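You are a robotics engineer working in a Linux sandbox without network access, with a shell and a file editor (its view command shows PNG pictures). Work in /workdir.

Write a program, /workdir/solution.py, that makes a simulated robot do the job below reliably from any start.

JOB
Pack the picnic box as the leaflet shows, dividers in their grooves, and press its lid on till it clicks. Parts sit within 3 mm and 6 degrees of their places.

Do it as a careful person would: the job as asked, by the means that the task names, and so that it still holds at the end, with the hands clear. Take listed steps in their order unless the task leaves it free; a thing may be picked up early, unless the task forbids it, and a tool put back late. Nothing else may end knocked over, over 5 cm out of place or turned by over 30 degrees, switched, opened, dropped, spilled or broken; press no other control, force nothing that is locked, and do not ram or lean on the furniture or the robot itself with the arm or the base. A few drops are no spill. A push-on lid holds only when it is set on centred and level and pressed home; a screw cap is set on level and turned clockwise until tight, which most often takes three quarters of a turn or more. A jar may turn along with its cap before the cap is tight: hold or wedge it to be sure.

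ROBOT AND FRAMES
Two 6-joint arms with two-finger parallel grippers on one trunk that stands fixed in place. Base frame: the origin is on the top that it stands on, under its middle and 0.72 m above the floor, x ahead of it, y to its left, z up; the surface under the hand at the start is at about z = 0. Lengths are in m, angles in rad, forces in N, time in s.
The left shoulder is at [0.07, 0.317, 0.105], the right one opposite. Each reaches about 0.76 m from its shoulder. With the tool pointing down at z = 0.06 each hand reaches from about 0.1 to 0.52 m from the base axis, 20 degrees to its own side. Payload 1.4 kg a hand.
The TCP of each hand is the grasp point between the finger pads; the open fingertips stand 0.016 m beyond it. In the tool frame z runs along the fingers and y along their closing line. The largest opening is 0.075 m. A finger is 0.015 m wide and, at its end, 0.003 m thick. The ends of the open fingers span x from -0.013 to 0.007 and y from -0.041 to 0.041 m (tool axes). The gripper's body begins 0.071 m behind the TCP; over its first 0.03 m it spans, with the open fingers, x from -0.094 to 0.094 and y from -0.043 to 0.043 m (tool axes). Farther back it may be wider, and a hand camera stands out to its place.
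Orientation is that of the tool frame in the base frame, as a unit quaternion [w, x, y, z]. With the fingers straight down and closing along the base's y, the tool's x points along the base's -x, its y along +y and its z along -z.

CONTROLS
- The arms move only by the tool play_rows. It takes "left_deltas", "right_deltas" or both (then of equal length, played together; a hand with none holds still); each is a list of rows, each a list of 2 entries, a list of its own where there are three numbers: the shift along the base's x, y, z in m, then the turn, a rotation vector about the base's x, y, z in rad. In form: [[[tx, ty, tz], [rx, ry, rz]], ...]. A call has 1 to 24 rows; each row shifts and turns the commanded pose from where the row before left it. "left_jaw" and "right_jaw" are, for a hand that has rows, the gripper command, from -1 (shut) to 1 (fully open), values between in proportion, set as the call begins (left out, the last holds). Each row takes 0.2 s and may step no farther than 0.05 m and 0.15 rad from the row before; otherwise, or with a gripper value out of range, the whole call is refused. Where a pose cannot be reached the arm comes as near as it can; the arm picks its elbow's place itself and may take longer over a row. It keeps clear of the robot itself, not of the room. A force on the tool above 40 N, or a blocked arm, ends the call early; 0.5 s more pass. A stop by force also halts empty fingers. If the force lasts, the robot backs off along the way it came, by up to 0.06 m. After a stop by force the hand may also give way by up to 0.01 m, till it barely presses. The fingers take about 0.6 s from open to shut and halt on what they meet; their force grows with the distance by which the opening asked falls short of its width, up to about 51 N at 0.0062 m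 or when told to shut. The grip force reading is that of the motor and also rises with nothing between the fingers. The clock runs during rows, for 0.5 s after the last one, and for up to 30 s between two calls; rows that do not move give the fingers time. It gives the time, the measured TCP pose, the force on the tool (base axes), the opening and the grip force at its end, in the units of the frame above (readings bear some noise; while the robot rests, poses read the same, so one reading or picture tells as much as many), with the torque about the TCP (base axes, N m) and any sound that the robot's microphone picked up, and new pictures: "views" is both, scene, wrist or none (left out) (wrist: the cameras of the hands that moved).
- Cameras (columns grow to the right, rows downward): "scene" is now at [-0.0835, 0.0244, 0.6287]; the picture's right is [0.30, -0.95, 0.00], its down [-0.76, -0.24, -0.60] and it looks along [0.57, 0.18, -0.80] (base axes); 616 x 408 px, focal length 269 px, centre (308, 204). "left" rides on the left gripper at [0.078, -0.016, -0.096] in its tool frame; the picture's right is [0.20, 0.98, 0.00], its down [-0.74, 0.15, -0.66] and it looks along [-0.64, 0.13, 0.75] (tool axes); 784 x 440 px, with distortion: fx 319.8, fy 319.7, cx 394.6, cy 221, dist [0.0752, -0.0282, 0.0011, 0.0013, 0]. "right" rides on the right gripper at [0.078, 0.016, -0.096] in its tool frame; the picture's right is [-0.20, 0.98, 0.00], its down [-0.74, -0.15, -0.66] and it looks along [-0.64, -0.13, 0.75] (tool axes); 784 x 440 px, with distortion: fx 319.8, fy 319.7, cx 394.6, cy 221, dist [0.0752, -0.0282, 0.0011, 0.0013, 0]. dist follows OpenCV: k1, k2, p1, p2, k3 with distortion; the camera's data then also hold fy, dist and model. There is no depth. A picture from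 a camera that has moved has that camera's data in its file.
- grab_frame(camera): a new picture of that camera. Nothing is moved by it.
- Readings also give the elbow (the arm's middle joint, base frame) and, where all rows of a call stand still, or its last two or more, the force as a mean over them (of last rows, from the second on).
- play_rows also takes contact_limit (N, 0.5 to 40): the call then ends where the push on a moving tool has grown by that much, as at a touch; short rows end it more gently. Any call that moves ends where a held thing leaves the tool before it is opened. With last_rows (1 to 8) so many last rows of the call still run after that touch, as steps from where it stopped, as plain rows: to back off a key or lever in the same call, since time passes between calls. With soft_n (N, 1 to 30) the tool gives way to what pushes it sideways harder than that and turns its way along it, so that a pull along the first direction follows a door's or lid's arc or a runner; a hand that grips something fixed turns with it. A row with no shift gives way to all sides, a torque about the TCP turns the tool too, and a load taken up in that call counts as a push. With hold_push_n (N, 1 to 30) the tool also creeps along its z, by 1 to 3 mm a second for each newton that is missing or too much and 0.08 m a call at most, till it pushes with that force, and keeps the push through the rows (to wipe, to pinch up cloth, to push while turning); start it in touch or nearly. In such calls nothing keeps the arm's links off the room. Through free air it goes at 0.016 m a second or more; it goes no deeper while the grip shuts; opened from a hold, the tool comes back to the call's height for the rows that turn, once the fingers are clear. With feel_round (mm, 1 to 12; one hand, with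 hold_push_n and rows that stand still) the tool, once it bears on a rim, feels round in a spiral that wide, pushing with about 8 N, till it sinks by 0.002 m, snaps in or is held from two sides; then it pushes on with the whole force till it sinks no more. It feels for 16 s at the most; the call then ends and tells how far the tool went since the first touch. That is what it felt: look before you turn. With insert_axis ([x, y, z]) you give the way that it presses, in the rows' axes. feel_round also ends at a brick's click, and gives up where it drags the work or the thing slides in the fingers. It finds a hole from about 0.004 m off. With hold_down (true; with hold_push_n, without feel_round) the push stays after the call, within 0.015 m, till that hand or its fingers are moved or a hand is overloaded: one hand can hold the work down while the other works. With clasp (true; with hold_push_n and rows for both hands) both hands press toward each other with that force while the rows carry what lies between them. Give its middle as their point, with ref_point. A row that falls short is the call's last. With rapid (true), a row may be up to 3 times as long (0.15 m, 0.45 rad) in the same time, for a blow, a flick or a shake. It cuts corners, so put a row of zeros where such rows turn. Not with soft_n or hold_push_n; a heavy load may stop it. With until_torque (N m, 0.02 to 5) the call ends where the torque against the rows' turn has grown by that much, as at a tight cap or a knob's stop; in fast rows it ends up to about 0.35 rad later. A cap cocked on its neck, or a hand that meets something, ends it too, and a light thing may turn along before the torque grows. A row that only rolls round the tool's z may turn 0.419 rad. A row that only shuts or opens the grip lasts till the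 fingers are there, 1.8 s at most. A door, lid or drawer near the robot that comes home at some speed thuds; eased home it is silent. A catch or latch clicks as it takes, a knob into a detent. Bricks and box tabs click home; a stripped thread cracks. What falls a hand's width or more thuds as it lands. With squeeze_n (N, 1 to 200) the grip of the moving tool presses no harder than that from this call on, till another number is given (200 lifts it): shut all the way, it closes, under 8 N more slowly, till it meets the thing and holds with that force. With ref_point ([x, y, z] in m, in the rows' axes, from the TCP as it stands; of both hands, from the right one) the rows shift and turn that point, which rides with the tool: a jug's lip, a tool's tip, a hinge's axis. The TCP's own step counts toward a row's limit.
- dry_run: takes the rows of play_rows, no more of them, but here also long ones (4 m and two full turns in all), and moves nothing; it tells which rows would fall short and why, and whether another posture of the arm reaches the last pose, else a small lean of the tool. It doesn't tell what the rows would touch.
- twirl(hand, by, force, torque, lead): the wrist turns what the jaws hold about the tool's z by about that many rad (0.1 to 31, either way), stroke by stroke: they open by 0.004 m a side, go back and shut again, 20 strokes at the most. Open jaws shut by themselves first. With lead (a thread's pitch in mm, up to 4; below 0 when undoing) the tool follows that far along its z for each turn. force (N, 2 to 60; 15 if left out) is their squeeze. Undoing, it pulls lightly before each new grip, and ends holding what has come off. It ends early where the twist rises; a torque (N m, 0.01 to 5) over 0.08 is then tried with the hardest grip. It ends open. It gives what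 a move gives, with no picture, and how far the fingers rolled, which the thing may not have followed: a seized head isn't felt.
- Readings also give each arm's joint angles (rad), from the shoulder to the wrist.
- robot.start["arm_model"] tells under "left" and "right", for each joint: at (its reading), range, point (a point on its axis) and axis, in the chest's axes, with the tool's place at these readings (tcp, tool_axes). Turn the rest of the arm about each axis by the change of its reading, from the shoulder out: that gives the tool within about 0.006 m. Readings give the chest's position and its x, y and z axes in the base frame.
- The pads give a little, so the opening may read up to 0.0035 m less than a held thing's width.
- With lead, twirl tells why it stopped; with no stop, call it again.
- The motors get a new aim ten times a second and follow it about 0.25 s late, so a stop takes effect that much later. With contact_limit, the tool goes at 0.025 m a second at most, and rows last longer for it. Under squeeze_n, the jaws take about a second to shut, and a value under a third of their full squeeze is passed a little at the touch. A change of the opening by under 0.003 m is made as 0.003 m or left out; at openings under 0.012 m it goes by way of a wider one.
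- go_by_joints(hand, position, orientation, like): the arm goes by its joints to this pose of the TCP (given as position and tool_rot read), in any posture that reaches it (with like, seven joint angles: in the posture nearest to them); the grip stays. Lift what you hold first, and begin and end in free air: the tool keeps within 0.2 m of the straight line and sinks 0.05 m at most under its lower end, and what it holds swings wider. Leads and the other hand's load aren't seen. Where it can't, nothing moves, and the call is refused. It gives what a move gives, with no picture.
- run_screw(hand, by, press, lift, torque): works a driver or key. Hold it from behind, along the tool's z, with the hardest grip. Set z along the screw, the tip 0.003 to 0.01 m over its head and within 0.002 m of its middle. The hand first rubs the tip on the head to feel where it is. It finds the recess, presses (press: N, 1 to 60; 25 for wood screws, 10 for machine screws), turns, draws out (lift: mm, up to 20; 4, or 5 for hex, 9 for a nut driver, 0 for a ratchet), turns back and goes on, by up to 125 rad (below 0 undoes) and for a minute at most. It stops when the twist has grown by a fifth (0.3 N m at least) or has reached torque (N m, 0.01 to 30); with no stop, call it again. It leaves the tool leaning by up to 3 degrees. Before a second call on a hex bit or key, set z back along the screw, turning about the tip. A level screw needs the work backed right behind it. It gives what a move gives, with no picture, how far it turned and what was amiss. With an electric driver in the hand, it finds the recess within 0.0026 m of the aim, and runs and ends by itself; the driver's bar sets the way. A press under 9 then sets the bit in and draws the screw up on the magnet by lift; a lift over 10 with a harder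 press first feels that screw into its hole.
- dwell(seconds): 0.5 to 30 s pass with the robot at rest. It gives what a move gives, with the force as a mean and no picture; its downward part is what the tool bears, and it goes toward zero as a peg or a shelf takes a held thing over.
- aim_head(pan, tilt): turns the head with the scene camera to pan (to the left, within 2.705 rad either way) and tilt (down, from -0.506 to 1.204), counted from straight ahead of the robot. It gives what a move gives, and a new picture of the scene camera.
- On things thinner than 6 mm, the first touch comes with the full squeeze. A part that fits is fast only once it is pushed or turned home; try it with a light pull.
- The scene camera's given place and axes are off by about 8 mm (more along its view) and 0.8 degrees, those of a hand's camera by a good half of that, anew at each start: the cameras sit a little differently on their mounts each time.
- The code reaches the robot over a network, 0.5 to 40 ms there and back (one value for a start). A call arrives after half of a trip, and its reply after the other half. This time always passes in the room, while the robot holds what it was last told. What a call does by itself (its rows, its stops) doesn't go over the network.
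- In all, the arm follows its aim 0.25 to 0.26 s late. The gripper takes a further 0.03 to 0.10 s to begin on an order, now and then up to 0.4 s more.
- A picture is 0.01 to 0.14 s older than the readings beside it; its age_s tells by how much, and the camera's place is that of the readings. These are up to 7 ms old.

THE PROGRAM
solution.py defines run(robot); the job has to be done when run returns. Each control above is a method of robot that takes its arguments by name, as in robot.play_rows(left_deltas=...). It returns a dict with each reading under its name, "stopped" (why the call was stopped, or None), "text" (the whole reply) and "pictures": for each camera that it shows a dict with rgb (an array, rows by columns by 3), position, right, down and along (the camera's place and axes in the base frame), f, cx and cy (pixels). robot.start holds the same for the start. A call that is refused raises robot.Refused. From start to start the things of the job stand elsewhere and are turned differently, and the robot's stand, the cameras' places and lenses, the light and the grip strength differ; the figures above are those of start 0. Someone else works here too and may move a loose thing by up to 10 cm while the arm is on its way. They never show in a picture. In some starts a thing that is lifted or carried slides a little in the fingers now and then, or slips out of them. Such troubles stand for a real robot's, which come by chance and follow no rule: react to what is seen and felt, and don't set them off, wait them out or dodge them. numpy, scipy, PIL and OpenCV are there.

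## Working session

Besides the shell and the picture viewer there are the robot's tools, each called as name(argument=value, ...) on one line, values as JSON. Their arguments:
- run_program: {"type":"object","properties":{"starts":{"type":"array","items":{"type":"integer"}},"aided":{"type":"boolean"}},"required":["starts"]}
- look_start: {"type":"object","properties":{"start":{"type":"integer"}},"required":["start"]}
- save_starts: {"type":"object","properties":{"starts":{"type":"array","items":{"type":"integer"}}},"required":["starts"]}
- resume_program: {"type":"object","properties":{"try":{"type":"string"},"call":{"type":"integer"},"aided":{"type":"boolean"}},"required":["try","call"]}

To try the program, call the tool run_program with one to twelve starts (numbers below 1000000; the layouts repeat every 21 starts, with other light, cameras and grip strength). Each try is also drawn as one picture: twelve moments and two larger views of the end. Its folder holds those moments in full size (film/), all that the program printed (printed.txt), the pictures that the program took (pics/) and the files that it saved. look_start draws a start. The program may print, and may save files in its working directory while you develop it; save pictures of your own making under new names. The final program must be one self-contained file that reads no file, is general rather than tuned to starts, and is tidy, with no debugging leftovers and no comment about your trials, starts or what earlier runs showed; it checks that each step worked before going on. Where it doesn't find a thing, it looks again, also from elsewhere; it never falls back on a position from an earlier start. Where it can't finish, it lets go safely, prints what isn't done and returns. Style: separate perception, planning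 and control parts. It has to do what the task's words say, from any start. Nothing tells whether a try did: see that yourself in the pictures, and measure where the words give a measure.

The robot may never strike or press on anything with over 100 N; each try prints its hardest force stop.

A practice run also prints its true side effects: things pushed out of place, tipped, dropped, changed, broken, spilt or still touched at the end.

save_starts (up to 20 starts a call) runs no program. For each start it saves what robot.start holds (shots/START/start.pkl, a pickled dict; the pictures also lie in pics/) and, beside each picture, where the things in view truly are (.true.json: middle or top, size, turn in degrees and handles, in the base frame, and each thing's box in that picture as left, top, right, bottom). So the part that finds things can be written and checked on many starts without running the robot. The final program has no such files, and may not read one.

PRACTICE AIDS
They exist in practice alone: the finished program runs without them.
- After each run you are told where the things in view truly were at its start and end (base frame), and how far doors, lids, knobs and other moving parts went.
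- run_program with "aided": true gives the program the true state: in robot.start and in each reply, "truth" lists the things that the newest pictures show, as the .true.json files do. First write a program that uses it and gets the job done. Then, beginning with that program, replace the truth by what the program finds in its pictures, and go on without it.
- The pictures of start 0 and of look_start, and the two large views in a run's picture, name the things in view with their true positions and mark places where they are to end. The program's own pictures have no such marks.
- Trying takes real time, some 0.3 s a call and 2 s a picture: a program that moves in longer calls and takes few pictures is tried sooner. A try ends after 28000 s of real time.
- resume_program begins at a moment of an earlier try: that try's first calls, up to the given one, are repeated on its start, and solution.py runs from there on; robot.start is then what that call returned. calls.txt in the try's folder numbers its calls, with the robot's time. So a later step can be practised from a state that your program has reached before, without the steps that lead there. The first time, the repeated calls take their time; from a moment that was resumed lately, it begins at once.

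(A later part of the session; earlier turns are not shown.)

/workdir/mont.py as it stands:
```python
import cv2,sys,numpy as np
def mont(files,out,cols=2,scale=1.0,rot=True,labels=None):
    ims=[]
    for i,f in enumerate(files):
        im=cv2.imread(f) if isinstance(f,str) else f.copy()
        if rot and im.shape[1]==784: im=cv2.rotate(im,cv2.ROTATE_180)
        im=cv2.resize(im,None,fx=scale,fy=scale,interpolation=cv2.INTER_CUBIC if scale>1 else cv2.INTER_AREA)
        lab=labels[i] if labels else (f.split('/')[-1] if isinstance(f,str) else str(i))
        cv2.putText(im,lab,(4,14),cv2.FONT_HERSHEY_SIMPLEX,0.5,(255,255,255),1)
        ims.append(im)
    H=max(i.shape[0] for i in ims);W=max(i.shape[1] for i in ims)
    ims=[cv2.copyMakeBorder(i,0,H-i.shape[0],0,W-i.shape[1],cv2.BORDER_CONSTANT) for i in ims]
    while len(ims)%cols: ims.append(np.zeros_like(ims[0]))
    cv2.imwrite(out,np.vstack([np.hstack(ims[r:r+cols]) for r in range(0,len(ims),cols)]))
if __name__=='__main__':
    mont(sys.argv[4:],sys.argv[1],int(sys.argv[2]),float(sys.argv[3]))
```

```bash
cd /workdir; cat src/f_control.py; cat rec.py; cat snap.py; cat rd.py; cat zm.py
```

```text
# ======================================================================================
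# Control: moving an arm
# ======================================================================================

class Setback(Exception):
    """A step did not work out and has to be begun again."""


class Arm:
    """Moves one hand, and passes on to the scene what the robot reports."""

    STRIDE, SWING, ROWS = 0.04, 0.14, 24
    STICTION = np.array([6, 7, 12, 10, 7, 6]) * 1e-3    # how far a joint's aim may stray before it follows
    SETTLING = (2.2, -1.6, 1.05, -0.5, 0)

    def __init__(self, robot, planner, hand):
        self.robot, self.planner, self.scene, self.hand = robot, planner, planner.scene, hand
        self.command, self.settled, self.reply = hand.reading, 1, {}

    def _length(self, step):
        return max(norm(step[:3]) / self.STRIDE, norm(step[3:]) / self.SWING)

    def play(self, *readings, still=0, opening=None, **options):
        """Lead the arm through readings, a row or more for each; tells whether it was played to the end."""
        name, rows = self.hand.name, []
        for start, end in zip((self.command, *readings), readings):
            step = step_between(start, end)
            count = int(self._length(step)) + 1
            rows += [(step / count).reshape(2, 3).tolist()] * count
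        rows += [[[0, 0, 0], [0, 0, 0]]] * still
        if opening is not None:
            options[name + "_jaw"] = float(np.clip(2 * opening / OPEN - 1, -1, 1))
        for first in range(0, len(rows), self.ROWS):
            self.reply = self.robot.play_rows(**{name + "_deltas": rows[first:first + self.ROWS]}, **options)
            self.scene.read(self.reply)
            if self.reply["stopped"] or any(key.startswith(name + " hand") for key in self.reply):
                log("STOP", self.reply["stopped"], [(k, v) for k, v in self.reply.items() if " hand" in k])  #DEV
                self.command, self.settled = self.hand.reading, 0
                return False
        self.command = readings[-1] if readings else self.command
        return True

    def _rocked(self, reading, amount):
        """A reading with every joint rocked a little, in the way that shifts the fingertips least."""
        linkage = self.hand.linkage
        joints = linkage.joints(reading)
        ways = np.array(list(itertools.product((1,), *[(1, -1)] * 4, (1,)))) * self.STICTION
        way = ways[norm((linkage.tool(joints + ways) - linkage.tool(joints))[:, :3, 3]).argmin()]
        return linkage.tool(joints + amount * way) @ inverse(linkage.tool(joints)) @ reading

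    def slide(self, pose, settle=True, **options):
        """Go straight to a true pose. Rocking the joints on the way keeps their friction from holding them back."""
        goal = self.hand.reading_for(pose)
        step = step_between(self.command, goal)
        count = int(max(norm(step[:3]) / (9 * MM), norm(step[3:]) / 0.07)) + 1
        amounts = [1.6 * (-1) ** (count - k) for k in range(1, count)] + list(self.SETTLING if settle else [0])
        way = [self._rocked(stepped(self.command, step * min(k / count, 1)), a) for k, a in enumerate(amounts, 1)]
        if not self.play(*way, **options):
            raise Setback("the arm was stopped")
        lag = step_between(self.command, self.hand.reading)
        log("   slide", lag * 1e3, self.hand.force)  #DEV
        if settle and (norm(lag[:3]) < 2.5 * MM or self.settled == 0):
            self.settled += 1
            self.command = stepped(self.command, lag / min(self.settled, 6))

    def miss(self, pose, lever=25 * MM):
        """How far the worst of the points within a lever's length of the pads is from where it should be."""
        step = step_between(self.hand.pose @ shift(*BITE), pose @ shift(*BITE))
        return max(norm(step[:3]), lever * norm(step[3:]))

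    def steer(self, goal, tolerance, lever=25 * MM, rounds=3, **options):
        """Slide to a goal, which each look refines, until the tool is seen within the tolerance of it."""
        for _ in range(rounds):
            self.slide(goal(), **options)
            self.look()
            log("   miss", step_between(self.hand.pose, goal()) * 1e3)  #DEV
            if self.miss(goal(), lever) < tolerance:
                break
        return self.miss(goal(), lever)

    def lowest(self, pose):
        """The height of the lowest point of the gripper, or of what it holds, at a tool pose."""
        return carry(pose, load_points(self.hand))[:, 2].min()

    def above(self, pose):
        return raised(self.hand, pose, max(CRUISE - self.lowest(pose), 0))

    def rise(self):
        if self.lowest(self.hand.pose) < CRUISE - 8 * MM:
            self.slide(self.above(self.hand.pose), settle=False)

    def travel(self, pose, opening=None):
        """Go over everything on the table to a true pose."""
        self.rise()
        way, kept = self.planner.route(self.hand, self.hand.reading, self.hand.reading_for(pose)), [self.command]
        for reading, after in zip(way[1:], way[2:]):
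            if self._length(step_between(kept[-1], after)) >= 1:
                kept.append(reading)
        if not self.play(*kept[1:], way[-1], still=1, opening=opening):
            self.planner.barred.append((self.hand, pose))
            raise Setback("the arm did not get there")
        log("   travel", step_between(self.hand.pose, pose) * 1e3)  #DEV

    def look(self):
        self.scene.observe(self.hand.name, self.robot.grab_frame(camera=self.hand.name)["pictures"][self.hand.name])


# ======================================================================================
# Control: the job
# ======================================================================================

class Packer:
    """Packs the parts one by one, and checks each step by sight or touch."""

    ATTEMPTS = 8

    def __init__(self, robot):
        self.robot, self.scene = robot, Scene(robot.start)
        self.planner = Planner(self.scene)
        self.arms = {hand: Arm(robot, self.planner, hand) for hand in self.planner.hands}

    def run(self):
        self.scene.observe("scene", self.robot.start["pictures"]["scene"])
        self.survey()
        self.finish()

    def finish(self):
        for thing in (*self.scene.parts, self.scene.lid):
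            if thing.parent is not self.scene.box:
                checkpoint(self, thing)  #DEV
                if not self.pack(thing):
                    print("Not done from here on: the", thing.kind.name)
                    return

    # ---- looking ----------------------------------------------------------------------

    def overview(self):
        self.scene.observe("scene", self.robot.grab_frame(camera="scene")["pictures"]["scene"])

    def make_way(self, arm, point):
        """Draw the other arm back if it stands near a point."""
        for other in self.arms.values():
            if other is not arm and self.planner.crowds(other.hand, arm.hand, point):
                other.travel(self.planner.parking(other.hand))

    def inspect(self, point, swings=(0,), distance=0.07):
        """Look at a point from above with the hand that reaches it best."""
        for swing in swings:
            hand, pose = self.planner.viewpoint(point, swing, distance)
            arm = self.arms[hand]
            self.make_way(arm, point)
            arm.travel(pose)
            arm.look()

    def survey(self):
        self.inspect(self.scene.box.middle, (-50 * DEG, 50 * DEG), 0.1)
        if not all(thing.known for thing in (*self.scene.parts, self.scene.lid)):
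            self.overview()

    def locate(self, thing):
        if not thing.known or thing.missed > thing.seen:
            self.overview()
        if not thing.known:
            raise Setback("it is not to be seen")

    # ---- packing ----------------------------------------------------------------------

    def pack(self, thing):
        self.scene.focus = thing
        for _ in range(self.ATTEMPTS):
            try:
                arm, move = self.pick(thing)
                if move.spot is not None:
                    self.put(arm, move, lambda: move.spot, None)
                    continue
                if thing.kind in DIVIDERS:
                    self.insert(arm, move)
                elif thing.kind is LID:
                    self.close(arm, move)
                else:
                    self.put(arm, move, lambda: self.planner.place(thing), self.scene.box)
                return True
            except Setback as reason:
                print("Trying again with the %s: %s" % (thing.kind.name, reason))
                return False  #DEV
        return False

    def pick(self, thing):
        self.locate(thing)
        move = self.planner.choose(thing)
        for _ in range(4):
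            if move is None:
                raise Setback("no grip reaches it")
            log("pick", thing.kind.name, move.hand.name, np.array(move.cost) * (1, 1e3), thing.middle * 1e3, move.spot is None)  #DEV
            arm = self.arms[move.hand]
            self.make_way(arm, thing.middle)
            arm.travel(arm.above(thing.pose @ move.tool), move.opening)
            arm.look()
            if thing.seen < self.scene.count:
                raise Setback("it is not where it was")
            move = self.planner.choose(thing, prefer=(move.hand, thing.pose @ move.tool))
            if move and move.hand is arm.hand and arm.miss(arm.above(thing.pose @ move.tool), 0.06) < 25 * MM:
                break
        height = carry(thing.pose, thing.kind.points)[:, 2].max() + 7 * MM - arm.lowest(thing.pose @ move.tool)
        arm.steer(lambda: raised(arm.hand, thing.pose @ move.tool, height), 3 * MM, opening=move.opening)
        arm.steer(lambda: thing.pose @ move.tool, 1.8 * MM)
        arm.play(still=1, opening=0, squeeze_n=thing.kind.squeeze)
        log(" shut", arm.hand.width * 1e3, move.width * 1e3, arm.reply[arm.hand.name + "_gripper_force"], twist_of(move.tool @ inverse(arm.hand.pose) @ thing.pose) * 1e3)  #DEV
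        if not -12 * MM < arm.hand.width - move.width < 4 * MM:
            arm.play(still=3, opening=move.opening)
            arm.rise()
            raise Setback("the fingers did not close on it")
        self.scene.take(arm.hand, thing, inverse(move.tool), move.width)
        arm.rise()
        return arm, move

    def bring(self, arm, move, target):
        """Carry the held thing to above a target; gives a function for the tool's pose there, as it is refined."""
        thing, choice = arm.hand.held, self.planner.set_down(arm.hand, target(), move.width)
        if choice is None:
            raise Setback("it cannot be set down as it is held")

        def goal(offset=np.eye(4)):
            return target() @ choice[0] @ offset @ inverse(thing.local)

        log("bring room", choice[1] * 1e3)  #DEV
        self.make_way(arm, target()[:3, 3])
        arm.travel(arm.above(goal()))
        arm.look()
        return goal, choice[1]

    def release(self, arm, parent, opening):
        thing = arm.hand.held
        arm.play(still=2, opening=opening)
        self.scene.leave(arm.hand, parent)
        arm.rise()
        arm.look()
        log("DONE", thing.kind.name, thing.seen == self.scene.count, twist_of(inverse(self.planner.place(thing)) @ thing.pose) * 1e3)  #DEV

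    def put(self, arm, move, target, parent):
        goal, room = self.bring(arm, move, target)
        arm.steer(lambda: goal(shift(z=38 * MM)), 1.2 * MM)
        arm.steer(lambda: goal(shift(z=0.5 * MM)), 1.2 * MM, rounds=2)
        self.release(arm, parent, move.width + 2 * np.clip(room + 0.5 * MM, 1.5 * MM, 6 * MM))

    def insert(self, arm, move):
        """Start the end that lies away from the camera, push it home along the box, then lower the other."""
        thing = arm.hand.held
        goal, _ = self.bring(arm, move, lambda: self.planner.place(thing))
        half, near = thing.kind.half[0], np.sign(thing.local[0, 0])
        dip, clear = (8 * MM, 35 * MM) if thing.kind is LONG_DIVIDER else (0, 38 * MM)

        def stage(height, back, dip):
            pivot = shift(near * half)
            return lambda: goal(shift(near * back, 0, height) @ pivot @ turn(1, -near * dip / half / 2) @ inverse(pivot))

        arm.steer(stage(clear, 2 * MM, dip), 0.9 * MM, 1.5 * half, rounds=4)
        arm.slide(stage(26 * MM, 2 * MM, dip)(), settle=False)
        self.scene.jostle()
        arm.steer(stage(26 * MM, -0.8 * MM, dip), 1.2 * MM, half, rounds=2)
        arm.slide(stage(17 * MM, -0.5 * MM, 0)())
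        self.scene.jostle()
        arm.look()
        arm.slide(stage(-0.5 * MM, 0, 0)())
        self.scene.jostle()
        arm.look()
        self.release(arm, self.scene.box, 15 * MM)
        self.inspect(thing.middle, (50 * DEG,))
        log("DONE", thing.kind.name, thing.seen == self.scene.count, twist_of(inverse(self.planner.place(thing)) @ thing.pose) * 1e3)  #DEV

    def close(self, arm, move):
        thing = arm.hand.held
        goal, _ = self.bring(arm, move, lambda: self.planner.place(thing))
        arm.steer(lambda: goal(shift(z=24 * MM)), 1.5 * MM, 0.1)
        arm.steer(lambda: goal(shift(z=9 * MM)), 1 * MM, 0.1)
        arm.slide(goal(shift(z=1 * MM)))
        arm.look()
        arm.play(still=12, hold_push_n=25)
        log(arm.reply["text"])  #DEV
        arm.look()
        self.release(arm, self.scene.box, move.width + 16 * MM)


def run(robot):
    Packer(robot).run()
"""dev recorder: logs calls, snapshots the scene before each observe, checkpoints the packer."""
import pickle,io,os,time,sys,numpy as np
import main as M,cv2
cv2.setNumThreads(1)
np.set_printoptions(linewidth=200,suppress=True,precision=1)
SHARED={n:v for n,v in vars(M).items() if isinstance(v,(M.Kind,M.Solid))}
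for n,v in list(SHARED.items()):
    if isinstance(v,M.Kind):
        SHARED[n+'.solids']=v.solids
IDS={id(v):n for n,v in SHARED.items()}
class P(pickle.Pickler):
    def persistent_id(s,o):
        if id(o) in IDS: return IDS[id(o)]
        if isinstance(o,Rec): return 'robot'
        if isinstance(o,(M.Picture,M.Match)): return 'none'
class U(pickle.Unpickler):
    robot=None
    def persistent_load(s,k): return s.robot if k=='robot' else None if k=='none' else SHARED[k]
def save(o,f):
    with open(f,'wb') as h: P(h,4).dump(o)
def load(f,robot=None):
    u=U(open(f,'rb'));u.robot=robot;o=u.load()
    sc=o[0] if isinstance(o,tuple) else o.scene
    for h in sc.hands.values(): h.solids=M.finger_solids(h.width)
    for t in sc.things:
        t.solids=t.kind.solids
        if isinstance(t.parent,M.Hand) and t.kind.small: t.squash(min(1,(t.parent.width+.0005)/(2*t.kind.solids[0].high[1])))
    return o
EVENTS=('take','leave','jostle','lose','swap')
class Rec:
    def __init__(s,robot,n=0):
        s.r=robot;s.start=robot.start;s.Refused=robot.Refused;s.n=n;s.clock=0;s.depth=0;os.makedirs('snap',exist_ok=True);s.f=open('log.pkl','wb');s.truth=robot.start.get('truth');s.keep('start',{},robot.start)
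    def keep(s,name,kw,r):
        q={k:v for k,v in r.items() if k!='pictures'};pickle.dump((s.n,name,kw,q),s.f);s.f.flush();s.clock=r.get('clock',s.clock);s.truth=r.get('truth',s.truth)
    def __getattr__(s,name):
        def call(**kw):
            r=getattr(s.r,name)(**kw);s.n+=1;s.keep(name,kw,r);return r
        return call
def install(rec):
    out=open('dev.txt','w');t0=time.time()
    def log(*a): print(f'{rec.n:4d} {rec.clock:6.1f} {time.time()-t0:5.0f}',*a,file=out,flush=True)
    M.log=log
    obs=M.Scene.observe
    def observe(sc,name,data):
        save((sc,name,data,rec.truth),f'snap/{rec.n:04d}{name[0]}.pkl');t=time.process_time();obs(sc,name,data)
        log('  look',name,f'{time.process_time()-t:.1f}s',' | '.join(f'{k[:16]} {m.support:.2f}/{m.count}' if m else k for k,m in sc.fits if m or k=='WIDE'))
    M.Scene.observe=observe
    for nm in EVENTS:
        def wrap(nm,f):
            def g(sc,*a):
                rec.depth+=1
                if rec.depth==1: pickle.dump((rec.n,'event',nm,[('T',sc.things.index(x)) if isinstance(x,M.Thing) else ('H',x.name) if isinstance(x,M.Hand) else ('V',x) for x in a]),rec.f)
                try: return f(sc,*a)
                finally: rec.depth-=1
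            return g
        if hasattr(M.Scene,nm): setattr(M.Scene,nm,wrap(nm,getattr(M.Scene,nm)))
    def checkpoint(pk,thing):
        log('=== ',thing.kind.name);save(pk,f'snap/cp{rec.n:04d}.pkl')
    M.checkpoint=checkpoint
    return log
def run(robot,resume=None):
    rec=Rec(robot,int(resume[-8:-4]) if resume else 0);log=install(rec)
    try:
        if resume:
            pk=load(resume,rec);pk.finish()
        else: M.run(rec)
    finally: log('end')
"""snap.py run idx.. : re-run observe on snapshots, draw overlays to v/a.png"""
import sys,glob,rec,time
from main import *
from viz import draw
from mont import mont
d=glob.glob(f'/workdir/runs/{int(sys.argv[1]):03d}_*')[0];ims=[];lab=[];raw='-r' in sys.argv
for a in [x for x in sys.argv[2:] if x[0]!='-']:
    for f in glob.glob(f'{d}/snap/{int(a):04d}*.pkl'):
        sc,name,data,truth=rec.load(f);sc.observe(name,data);print(a,' | '.join(f'{k} {m.support:.2f}/{m.count}/{m.dbg[4]:.1f}' for k,m in sc.fits if m))
        if raw: sc.fits=[]
        ims.append(draw(sc));lab.append(a)
mont(ims,'/workdir/v/a.png',2 if len(ims)>1 else 1,1 if len(ims)>1 else 2,labels=lab,rot=False)
import pickle,glob,numpy as np
def rd(n):
    f=open(glob.glob(f'/workdir/runs/{int(n):03d}_*')[0]+'/log.pkl','rb');o=[]
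    while 1:
        try: o.append(pickle.load(f))
        except EOFError: return o
"""zm.py run scale w h  idx:x:y ... : zoomed crops (rotated coords), raw and with outline"""
import sys,glob,rec
from main import *
from mont import mont
d=glob.glob(f'/workdir/runs/{int(sys.argv[1]):03d}_*')[0];s=float(sys.argv[2]);w,h=int(sys.argv[3]),int(sys.argv[4]);ims=[];lab=[]
for a in sys.argv[5:]:
    i,x,y=map(int,a.split(':'))
    sc,name,data,truth=rec.load(glob.glob(f'{d}/snap/{i:04d}*.pkl')[0]);sc.observe(name,data);print(i,' | '.join(f'{k} {m.support:.2f}/{m.count}/{m.dbg[4]:.1f}' for k,m in sc.fits if m))
    im=cv2.cvtColor(sc.picture.rgb.clip(0,255).astype('u1'),cv2.COLOR_RGB2BGR)
    if sc.close: im=cv2.rotate(im,cv2.ROTATE_180)
    x0,y0=x-w//2,y-h//2
    im=cv2.resize(cv2.copyMakeBorder(im,200,200,200,200,0)[y0+200:y0+200+h,x0+200:x0+200+w],None,fx=s,fy=s,interpolation=cv2.INTER_CUBIC)
    for n,m in sc.fits:
        if m is None: continue
        o,e,st,miss,sw=m.dbg
        for u,k,dd in zip(o.pixels,st,miss):
            if sc.close: u=sc.picture.size-1-u
            cv2.circle(im,tuple(np.round((u-(x0,y0)+.5)*s-.5).astype(int)),1,(0,255,0) if k>.1 and abs(dd)<.5 else (255,255,0) if k>.1 and abs(dd)<1 else (255,0,255),-1)
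    ims.append(im);lab.append(str(i))
mont(ims,'/workdir/v/a.png',max(1,int(1600/(w*s))) if len(ims)>1 else 1,1,labels=lab,rot=False)
```

```bash
cd /workdir; cat runs/011_*/dev.txt | cut -c1-230; cat runs/011_*/printed.txt | tail -30; cat viz.py; cat t_plan.py
```

```text
   0    0.0     5   look scene 4.8s mat 0.84/138 | leaflet 0.88/95 | box found 1.90 1.00/45 | lid found 1.45 0.93/178 | long divider fou 0.97/40 | short divider fo 0.88/40 | roll found 1.60 0.86/22 | roll found 1.57 0.88/49 | roll
   1    8.5    12    travel [-1.   1.5 -0.6  4.5 -0.3  3.6]
   2    8.5    14   look left 0.5s fingers 0.96/146 | mat 0.96/106 | box 0.95/196 | omelette found 1 1.00/54
   3   12.6    19    travel [ 0.2  1.1  1.1  3.7 -2.2  5.2]
   4   12.6    21   look left 0.4s fingers 0.97/146 | mat 0.97/108 | box 1.00/141 | pink cake found  0.95/40
   4   12.6    21 ===  long divider
   4   12.6    21 pick long divider left [0.1 7.4] [292.4  14.5  25.9] True
   5   14.6    24    travel [-0.9  1.1  1.8  4.  -0.5  1.1]
   7   23.9    34    travel [-0.1  1.  -1.2  0.4 -0.7 -0.9]
   8   23.9    37   look left 0.8s mat 0.88/113 | omelette 1.00/62 | long divider fou 0.76/148 | short divider fo 0.97/64 | omelette found 1 1.00/46 | bottle found 1.8 0.96/73
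   9   26.6    40    slide [ 0.8 -0.2  0.6  0.5  0.8 -0.9] [-0.3 -0.1  0.1]
  10   26.6    42   look left 0.3s mat 1.00/57 | long divider 0.59/142 | short divider 0.93/40 | omelette 0.97/34 | omelette 1.00/62 | bottle 1.00/24 | red cup found 1. 1.00/23
  10   26.6    42    miss [-0.3  1.  -0.8 -0.7  0.9  2.9]
  11   28.9    45    slide [-1.3  0.  -1.5  0.8 -1.  -4.7] [-0.3  0.1 -1.1]
  12   28.9    46   look left 0.3s mat 1.00/58 | long divider 0.50/131 | short divider 0.93/28 | omelette 1.00/35 | omelette 1.00/71
  12   28.9    46    miss [ 1.   0.2  1.8 -0.5  0.5  4.7]
  13   30.8    48    slide [ 0.3 -0.4 -0.5 -4.  -0.2 -1.1] [-0.9  0.5  0. ]
  14   30.8    50   look left 0.3s mat 1.00/58 | long divider 0.50/131 | short divider 0.94/31 | omelette 1.00/33 | omelette 1.00/71
  14   30.8    50    miss [-0.4  0.4  0.5  3.6  0.9  0.7]
  15   33.0    54  shut 2.3 2.8 34.4 [ 0.  -0.4  0.  -1.3  1.2  0.7]
  16   34.9    58    slide [ 0.6  0.1 -1.3  3.2 -3.  -1.7] [-0.5  0.2 -0.4]
  16   34.9    58 bring room 10.0
  18   44.2    76    travel [-0.6 -1.   0.3  0.7 -4.3  5.9]
  19   44.2    77   look left 0.4s mat 0.95/155 | box 0.93/197 | long divider 0.20/84 | pink cake 0.93/40
  20   46.7    83    slide [ 1.1 -0.8  0.2  3.9 -2.9 -3.7] [-2.1  0.3 -1. ]
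  21   46.7    85   look left 0.3s mat 1.00/139 | box 0.90/218 | long divider 0.19/81 | pink cake 0.86/42
  21   46.7    85    miss [-1.4 -0.3 -0.7 -5.4  4.4  0.4]
  22   48.5    89    slide [ 1.4 -0.5 -0.7  3.7 -0.8 -2. ] [ 0.4  0.5 -0.1]
  23   48.5    91   look left 0.2s mat 1.00/139 | box 0.82/220 | long divider 0.20/83 | pink cake 0.81/43
  23   48.5    91    miss [-1.5  0.2  0.8 -4.3  0.8  1.5]
  24   50.3    94    slide [ 0.9  0.4 -0.3 -0.2 -0.6  2.4] [-0.3 -0.2 -0.2]
  25   50.3    96   look left 0.4s mat 1.00/138 | box 0.91/219 | long divider 0.22/86 | pink cake 0.67/43
  25   50.3    96    miss [-1.1 -0.1  0.4  0.4  0.4 -1.7]
  26   52.3   101    slide [-0.1 -0.1 -0.  -2.2 -1.3 -0.2] [0.5 0.3 0.4]
  27   52.3   103   look left 0.3s mat 1.00/139 | box 0.86/214 | long divider 0.26/87 | pink cake 0.83/42
  27   52.3   103    miss [ 0.1  0.   0.2  1.7  0.6 -0.1]
  28   53.3   105    slide [-0.2  0.6  1.3 -3.5 -1.4  0.1] [-1.3 -0.8  2.7]
  29   54.8   109    slide [-0.4  0.4 -0.5  2.4 -0.4 -1.8] [0.2 1.1 1.4]
  30   54.8   111   look left 0.3s mat 1.00/136 | box 0.88/225 | long divider 0.26/86 | pink cake 0.82/45
  30   54.8   111    miss [ 0.3 -0.6  0.4 -3.   0.3  1.2]
  31   56.6   116    slide [-0.1 -0.2 -0.5 -1.4 -2.2 -1.7] [-1.8 -0.1 -1. ]
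  32   56.6   117   look left 0.3s mat 1.00/132 | box 0.89/234 | long divider 0.22/78 | pink cake 0.83/46
  33   58.7   123    slide [-1.2 -1.   5.2 -7.3  1.7 -8.4] [ 0.8  1.3 11.5]
  34   58.7   125   look left 0.3s mat 0.99/125 | box 0.87/234 | long divider 0.27/77 | pink cake 0.81/48
  36   61.7   130    slide [ 0.7 -0.  -0.4  3.8  6.   0. ] [-1.4 -0.8 -0.8]
  37   61.7   131   look left 0.2s mat 0.99/144 | box 0.88/204 | long divider 0.69/133 | pink cake 0.85/40
  37   61.7   131 DONE long divider True [    1.9    -1.      2.     15.5    -2.7 -3129.7]
  38   63.2   133    travel [-0.4 -0.6 -1.4 -1.   0.7 -1.7]
  39   63.2   135   look left 0.2s mat 0.95/147 | box 0.94/138 | long divider 0.94/133 | pink cake 0.93/43
  39   63.2   135 DONE long divider True [    0.8    -0.5     3.6   -89.8    -6.5 -3139.4]
  39   63.2   135 ===  short divider
  39   63.2   135 pick short divider left [0.1 7.6] [264.1  41.6  25.9] True
  40   65.4   138    travel [ 1.2 -2.   1.9 -3.6 -9.8  8.7]
  41   65.4   140   look left 0.3s mat 0.87/132 | short divider 0.80/92 | red cup 0.97/61 | omelette 0.98/58 | omelette 0.98/46 | bottle 0.86/80
  42   67.4   142    slide [ 0.2  1.  -0.3  2.7  2.4 -1.6] [ 1.4 -1.4  0.4]
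  43   67.4   144   look left 0.2s mat 0.95/115 | short divider 0.92/96 | red cup 0.84/45 | omelette 1.00/63 | omelette 1.00/47 | bottle 0.88/84
  43   67.4   144    miss [-0.2 -1.   0.6 -1.7 -2.3 -0.4]
  44   69.6   146    slide [-2.   0.  -0.2 -1.5  5.  -3.5] [-0.9  0.8 -0.3]
  45   69.6   148   look left 0.3s mat 1.00/103 | short divider 0.99/94 | omelette 0.99/69 | omelette 1.00/45 | bottle 0.84/97
  45   69.6   148    miss [ 1.8 -0.1  0.2 -1.6 -4.3  1.7]
  46   71.4   150    slide [-0.6 -0.1  0.  -2.2  2.8  0. ] [-0.8  0.9  0.1]
  47   71.4   152   look left 0.2s mat 1.00/101 | short divider 0.96/97 | omelette 0.97/69 | omelette 1.00/46 | bottle 0.85/99
  47   71.4   152    miss [ 0.8  0.2 -0.1  1.5 -2.  -0.2]
  48   72.7   154  shut 2.3 2.8 55.8 [-0.1  0.4 -0.4  0.4  2.6 -2. ]
  49   74.7   159    slide [ 1.3  0.3 -1.1  3.2 -2.9 -3.6] [0.2 0.7 0. ]
  49   74.7   159 bring room 10.0
  50   78.2   166    travel [-1.5  2.1 -0.9  2.6  2.4 -5.2]
  51   78.2   168   look left 0.3s mat 0.98/110 | box 0.87/237 | WIDE | long divider 0.73/119 | short divider 0.92/66 | omelette 0.96/52
  52   80.5   173    slide [ 0.5 -1.2  0.3 -0.8  3.5 -2.4] [ 0.9 -0.5 -0.7]
  53   80.5   174   look left 0.3s mat 0.90/20 | box 0.80/245 | long divider 0.68/122 | short divider 0.90/67 | omelette 0.94/36
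  53   80.5   174    miss [ 0.   0.4 -0.3  0.3 -1.4 -0.7]
  54   81.8   176    slide [ 1.4  0.2  1.1  0.  -3.   3.2] [1.3 0.6 0.6]
  55   83.3   179    slide [-0.5  0.  -0.   2.3  1.5 -1.1] [ 1.7 -0.6  0.5]
  56   83.3   181   look left 0.3s mat 1.00/16 | box 0.87/258 | long divider 0.64/123 | short divider 0.85/67 | omelette 1.00/24
  56   83.3   181    miss [ 0.8 -0.3  0.2 -1.7 -1.5 -4.7]
  57   85.1   184    slide [ 0.6  0.   0.7 -2.9  1.2  0.2] [0.3 1.  0.4]
  58   85.1   185   look left 0.2s mat 0.65/17 | box 0.82/268 | long divider 0.62/126 | short divider 0.88/60 | omelette 0.94/16
  59   87.1   189    slide [ 0.7  0.3  1.4  1.2 -4.2  2.6] [-1.1  0.4  0.8]
  60   87.1   191   look left 0.3s box 0.93/260 | long divider 0.53/97 | short divider 0.96/52
  62   90.1   195    slide [-0.2  0.5 -0.1  4.4  0.4 -2.5] [-1.1  0.7  0. ]
  63   90.1   197   look left 0.4s mat 0.98/100 | box 0.89/244 | long divider 0.64/122 | short divider 0.94/84 | omelette 0.94/34
  63   90.1   197 DONE short divider True [    0.5     0.6     0.5   -18.5    -1.  -3134.6]
  64   94.1   201    travel [-1.7 -1.5  1.6 -6.9  0.9  6.8]
  65   94.1   203   look left 0.3s mat 0.97/143 | box 0.99/136 | long divider 0.77/117 | short divider 0.90/82 | pink cake 0.93/40 | blue cup found 1 0.95/56
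  65   94.1   203 DONE short divider True [   -0.      1.2     1.1   -13.5    14.3 -3132.4]
  65   94.1   203 ===  roll
  65   94.1   203 end
Trying again with the roll: no grip reaches it
Not done from here on: the roll
import cv2,numpy as np
def draw(sc,scale=1):
    pic=sc.picture;im=cv2.cvtColor(pic.rgb.clip(0,255).astype('u1'),cv2.COLOR_RGB2BGR)
    if scale!=1: im=cv2.resize(im,None,fx=scale,fy=scale,interpolation=cv2.INTER_CUBIC)
    for n,m in sc.fits:
        if m is None: continue
        o,e,s,miss,sw=m.dbg
        for u,k,d in zip(o.pixels,s,miss):
            cv2.circle(im,tuple(np.round((u+.5)*scale-.5).astype(int)),1 if im.shape[1]==784 or scale>2 else 0,(0,255,0) if k>.1 and abs(d)<.5 else (255,255,0) if k>.1 and abs(d)<1 else (0,0,255),-1)
    if sc.close: im=cv2.rotate(im,cv2.ROTATE_180)
    for i,(n,m) in enumerate(sc.fits):
        if m is not None: cv2.putText(im,f'{n} {m.support:.2f} {m.count} {m.dbg[4]:.2f}',(4,30+13*i),0,.4,(255,0,255),1)
    return im
from main import *
import pickle,glob,time,json,sys
np.set_printoptions(linewidth=200,suppress=True,precision=2)
NAME={'roll':'seaweed rice roll','blue cup':'fluted cup','red cup':'fluted cup','pink cake':'rice cake','green cake':'rice cake','omelette':'omelette slice','bottle':'sauce bottle','lid':'snap lid'}
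def world(n):
    st=pickle.load(open(f'shots/{n}/start.pkl','rb'));sc=Scene(st);tr=[]
    for m in range(n,70,21):
        for f in glob.glob(f'shots/{m}/pics/*.true.json'):
            for t in json.load(open(f))['things']:
                if 'size' in t and not any(t['name']==x['name'] and norm(np.array(t['centre'])-x['centre'])<.01 for x in tr): tr.append(t)
    straight=st['left_position'][0]>.3;M=shift(.35,-.03)@turn(2,-90*DEG) if straight else shift(.438,.297)@turn(2,-135*DEG);s=spread(1,1)
    sc.mat.put(M,s);sc.box.put(M@shift(.072,.01,.006),s);sc.rack.put(M@shift(.295,.075,.006),s);sc.leaflet.put(M@shift(y=.18)@turn(0,-30*DEG),s);sc.cloth.put(M@shift(-.54,-.08),s)
    for t in sc.parts+[sc.lid]:
        c=[x for x in tr if x['name']==NAME.get(t.kind.name,t.kind.name)]
        if c: x=c[0];tr.remove(x);t.put(shift(*x['centre'])@turn(2,x['yaw']*DEG)@turn(1,90*DEG*(x['tilt']>60))@shift(*-t.kind.middle),s)
    return sc
for n in [int(a) for a in sys.argv[1:]] or range(21):
    sc=world(n);pl=Planner(sc);o='';t0=time.time()
    for t in sc.parts+[sc.lid]:
        o+=' '+''.join(w[0] for w in t.kind.name.split()).upper()+':'
        for k in range(4):
            if not t.known: o+='?';break
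            mv=pl.choose(t)
            if mv is None: o+='NONE(%.2f)'%norm(t.middle-mv0) if 0 else 'NONE';break
            z=mv.tool[:3,2];p=np.degrees(np.arctan2(-mv.tool[2,0]*-1,-mv.tool[2,2]))
            o+=f'{mv.hand.name[0]}{p:.0f}/{mv.cost[0]:.1f}'
            t.put(mv.hand.pose@inverse(mv.tool),spread(1,1),mv.hand);mv.hand.width=mv.width
            r=pl.set_down(mv.hand,t,pl.place(t) if mv.spot is None else mv.spot)
            if r is None: o+='NOSET';break
            if mv.spot is None:
                if len(sys.argv)>1: P=inverse(sc.box.pose)@r[0]@mv.tool;o+=f'[fin{heading(P)/DEG%360-180:.0f} tip{(P@shift(z=.0158))[2,3]*1e3:.0f} room{r[1]*1e3:.1f}]'
                break
            t.put(r[0],spread(1,1));o+='>'
        t.put(pl.place(t),spread(1,1),sc.box)
    print(n,f'{time.time()-t0:.0f}s',o,flush=True)
```

```bash
cd /workdir; python3 snap.py 11 8 10 14 19 39 65
```

```text
8 mat 0.88/113/0.0 | omelette 1.00/62/-0.2 | long divider found 1.34 0.76/148/0.0 | short divider found 1.42 0.97/64/-0.0 | omelette found 1.96 1.00/46/-0.0 | bottle found 1.83 0.96/73/-0.0
10 mat 1.00/57/0.1 | long divider 0.59/142/0.1 | short divider 0.93/40/-0.0 | omelette 0.97/34/-0.0 | omelette 1.00/62/-0.1 | bottle 1.00/24/-0.1 | red cup found 1.78 1.00/23/-0.0
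14 mat 1.00/58/0.0 | long divider 0.50/131/0.1 | short divider 0.94/31/-0.1 | omelette 1.00/33/-0.1 | omelette 1.00/71/-0.1
19 mat 0.95/155/-0.0 | box 0.93/197/0.2 | long divider 0.20/84/0.1 | pink cake 0.93/40/-0.0
39 mat 0.95/147/-0.1 | box 0.94/138/0.2 | long divider 0.94/133/0.2 | pink cake 0.93/43/-0.0
65 mat 0.97/143/0.1 | box 0.99/136/0.5 | long divider 0.77/117/-0.1 | short divider 0.90/82/0.0 | pink cake 0.93/40/0.0 | blue cup found 1.56 0.95/56/-0.0
```

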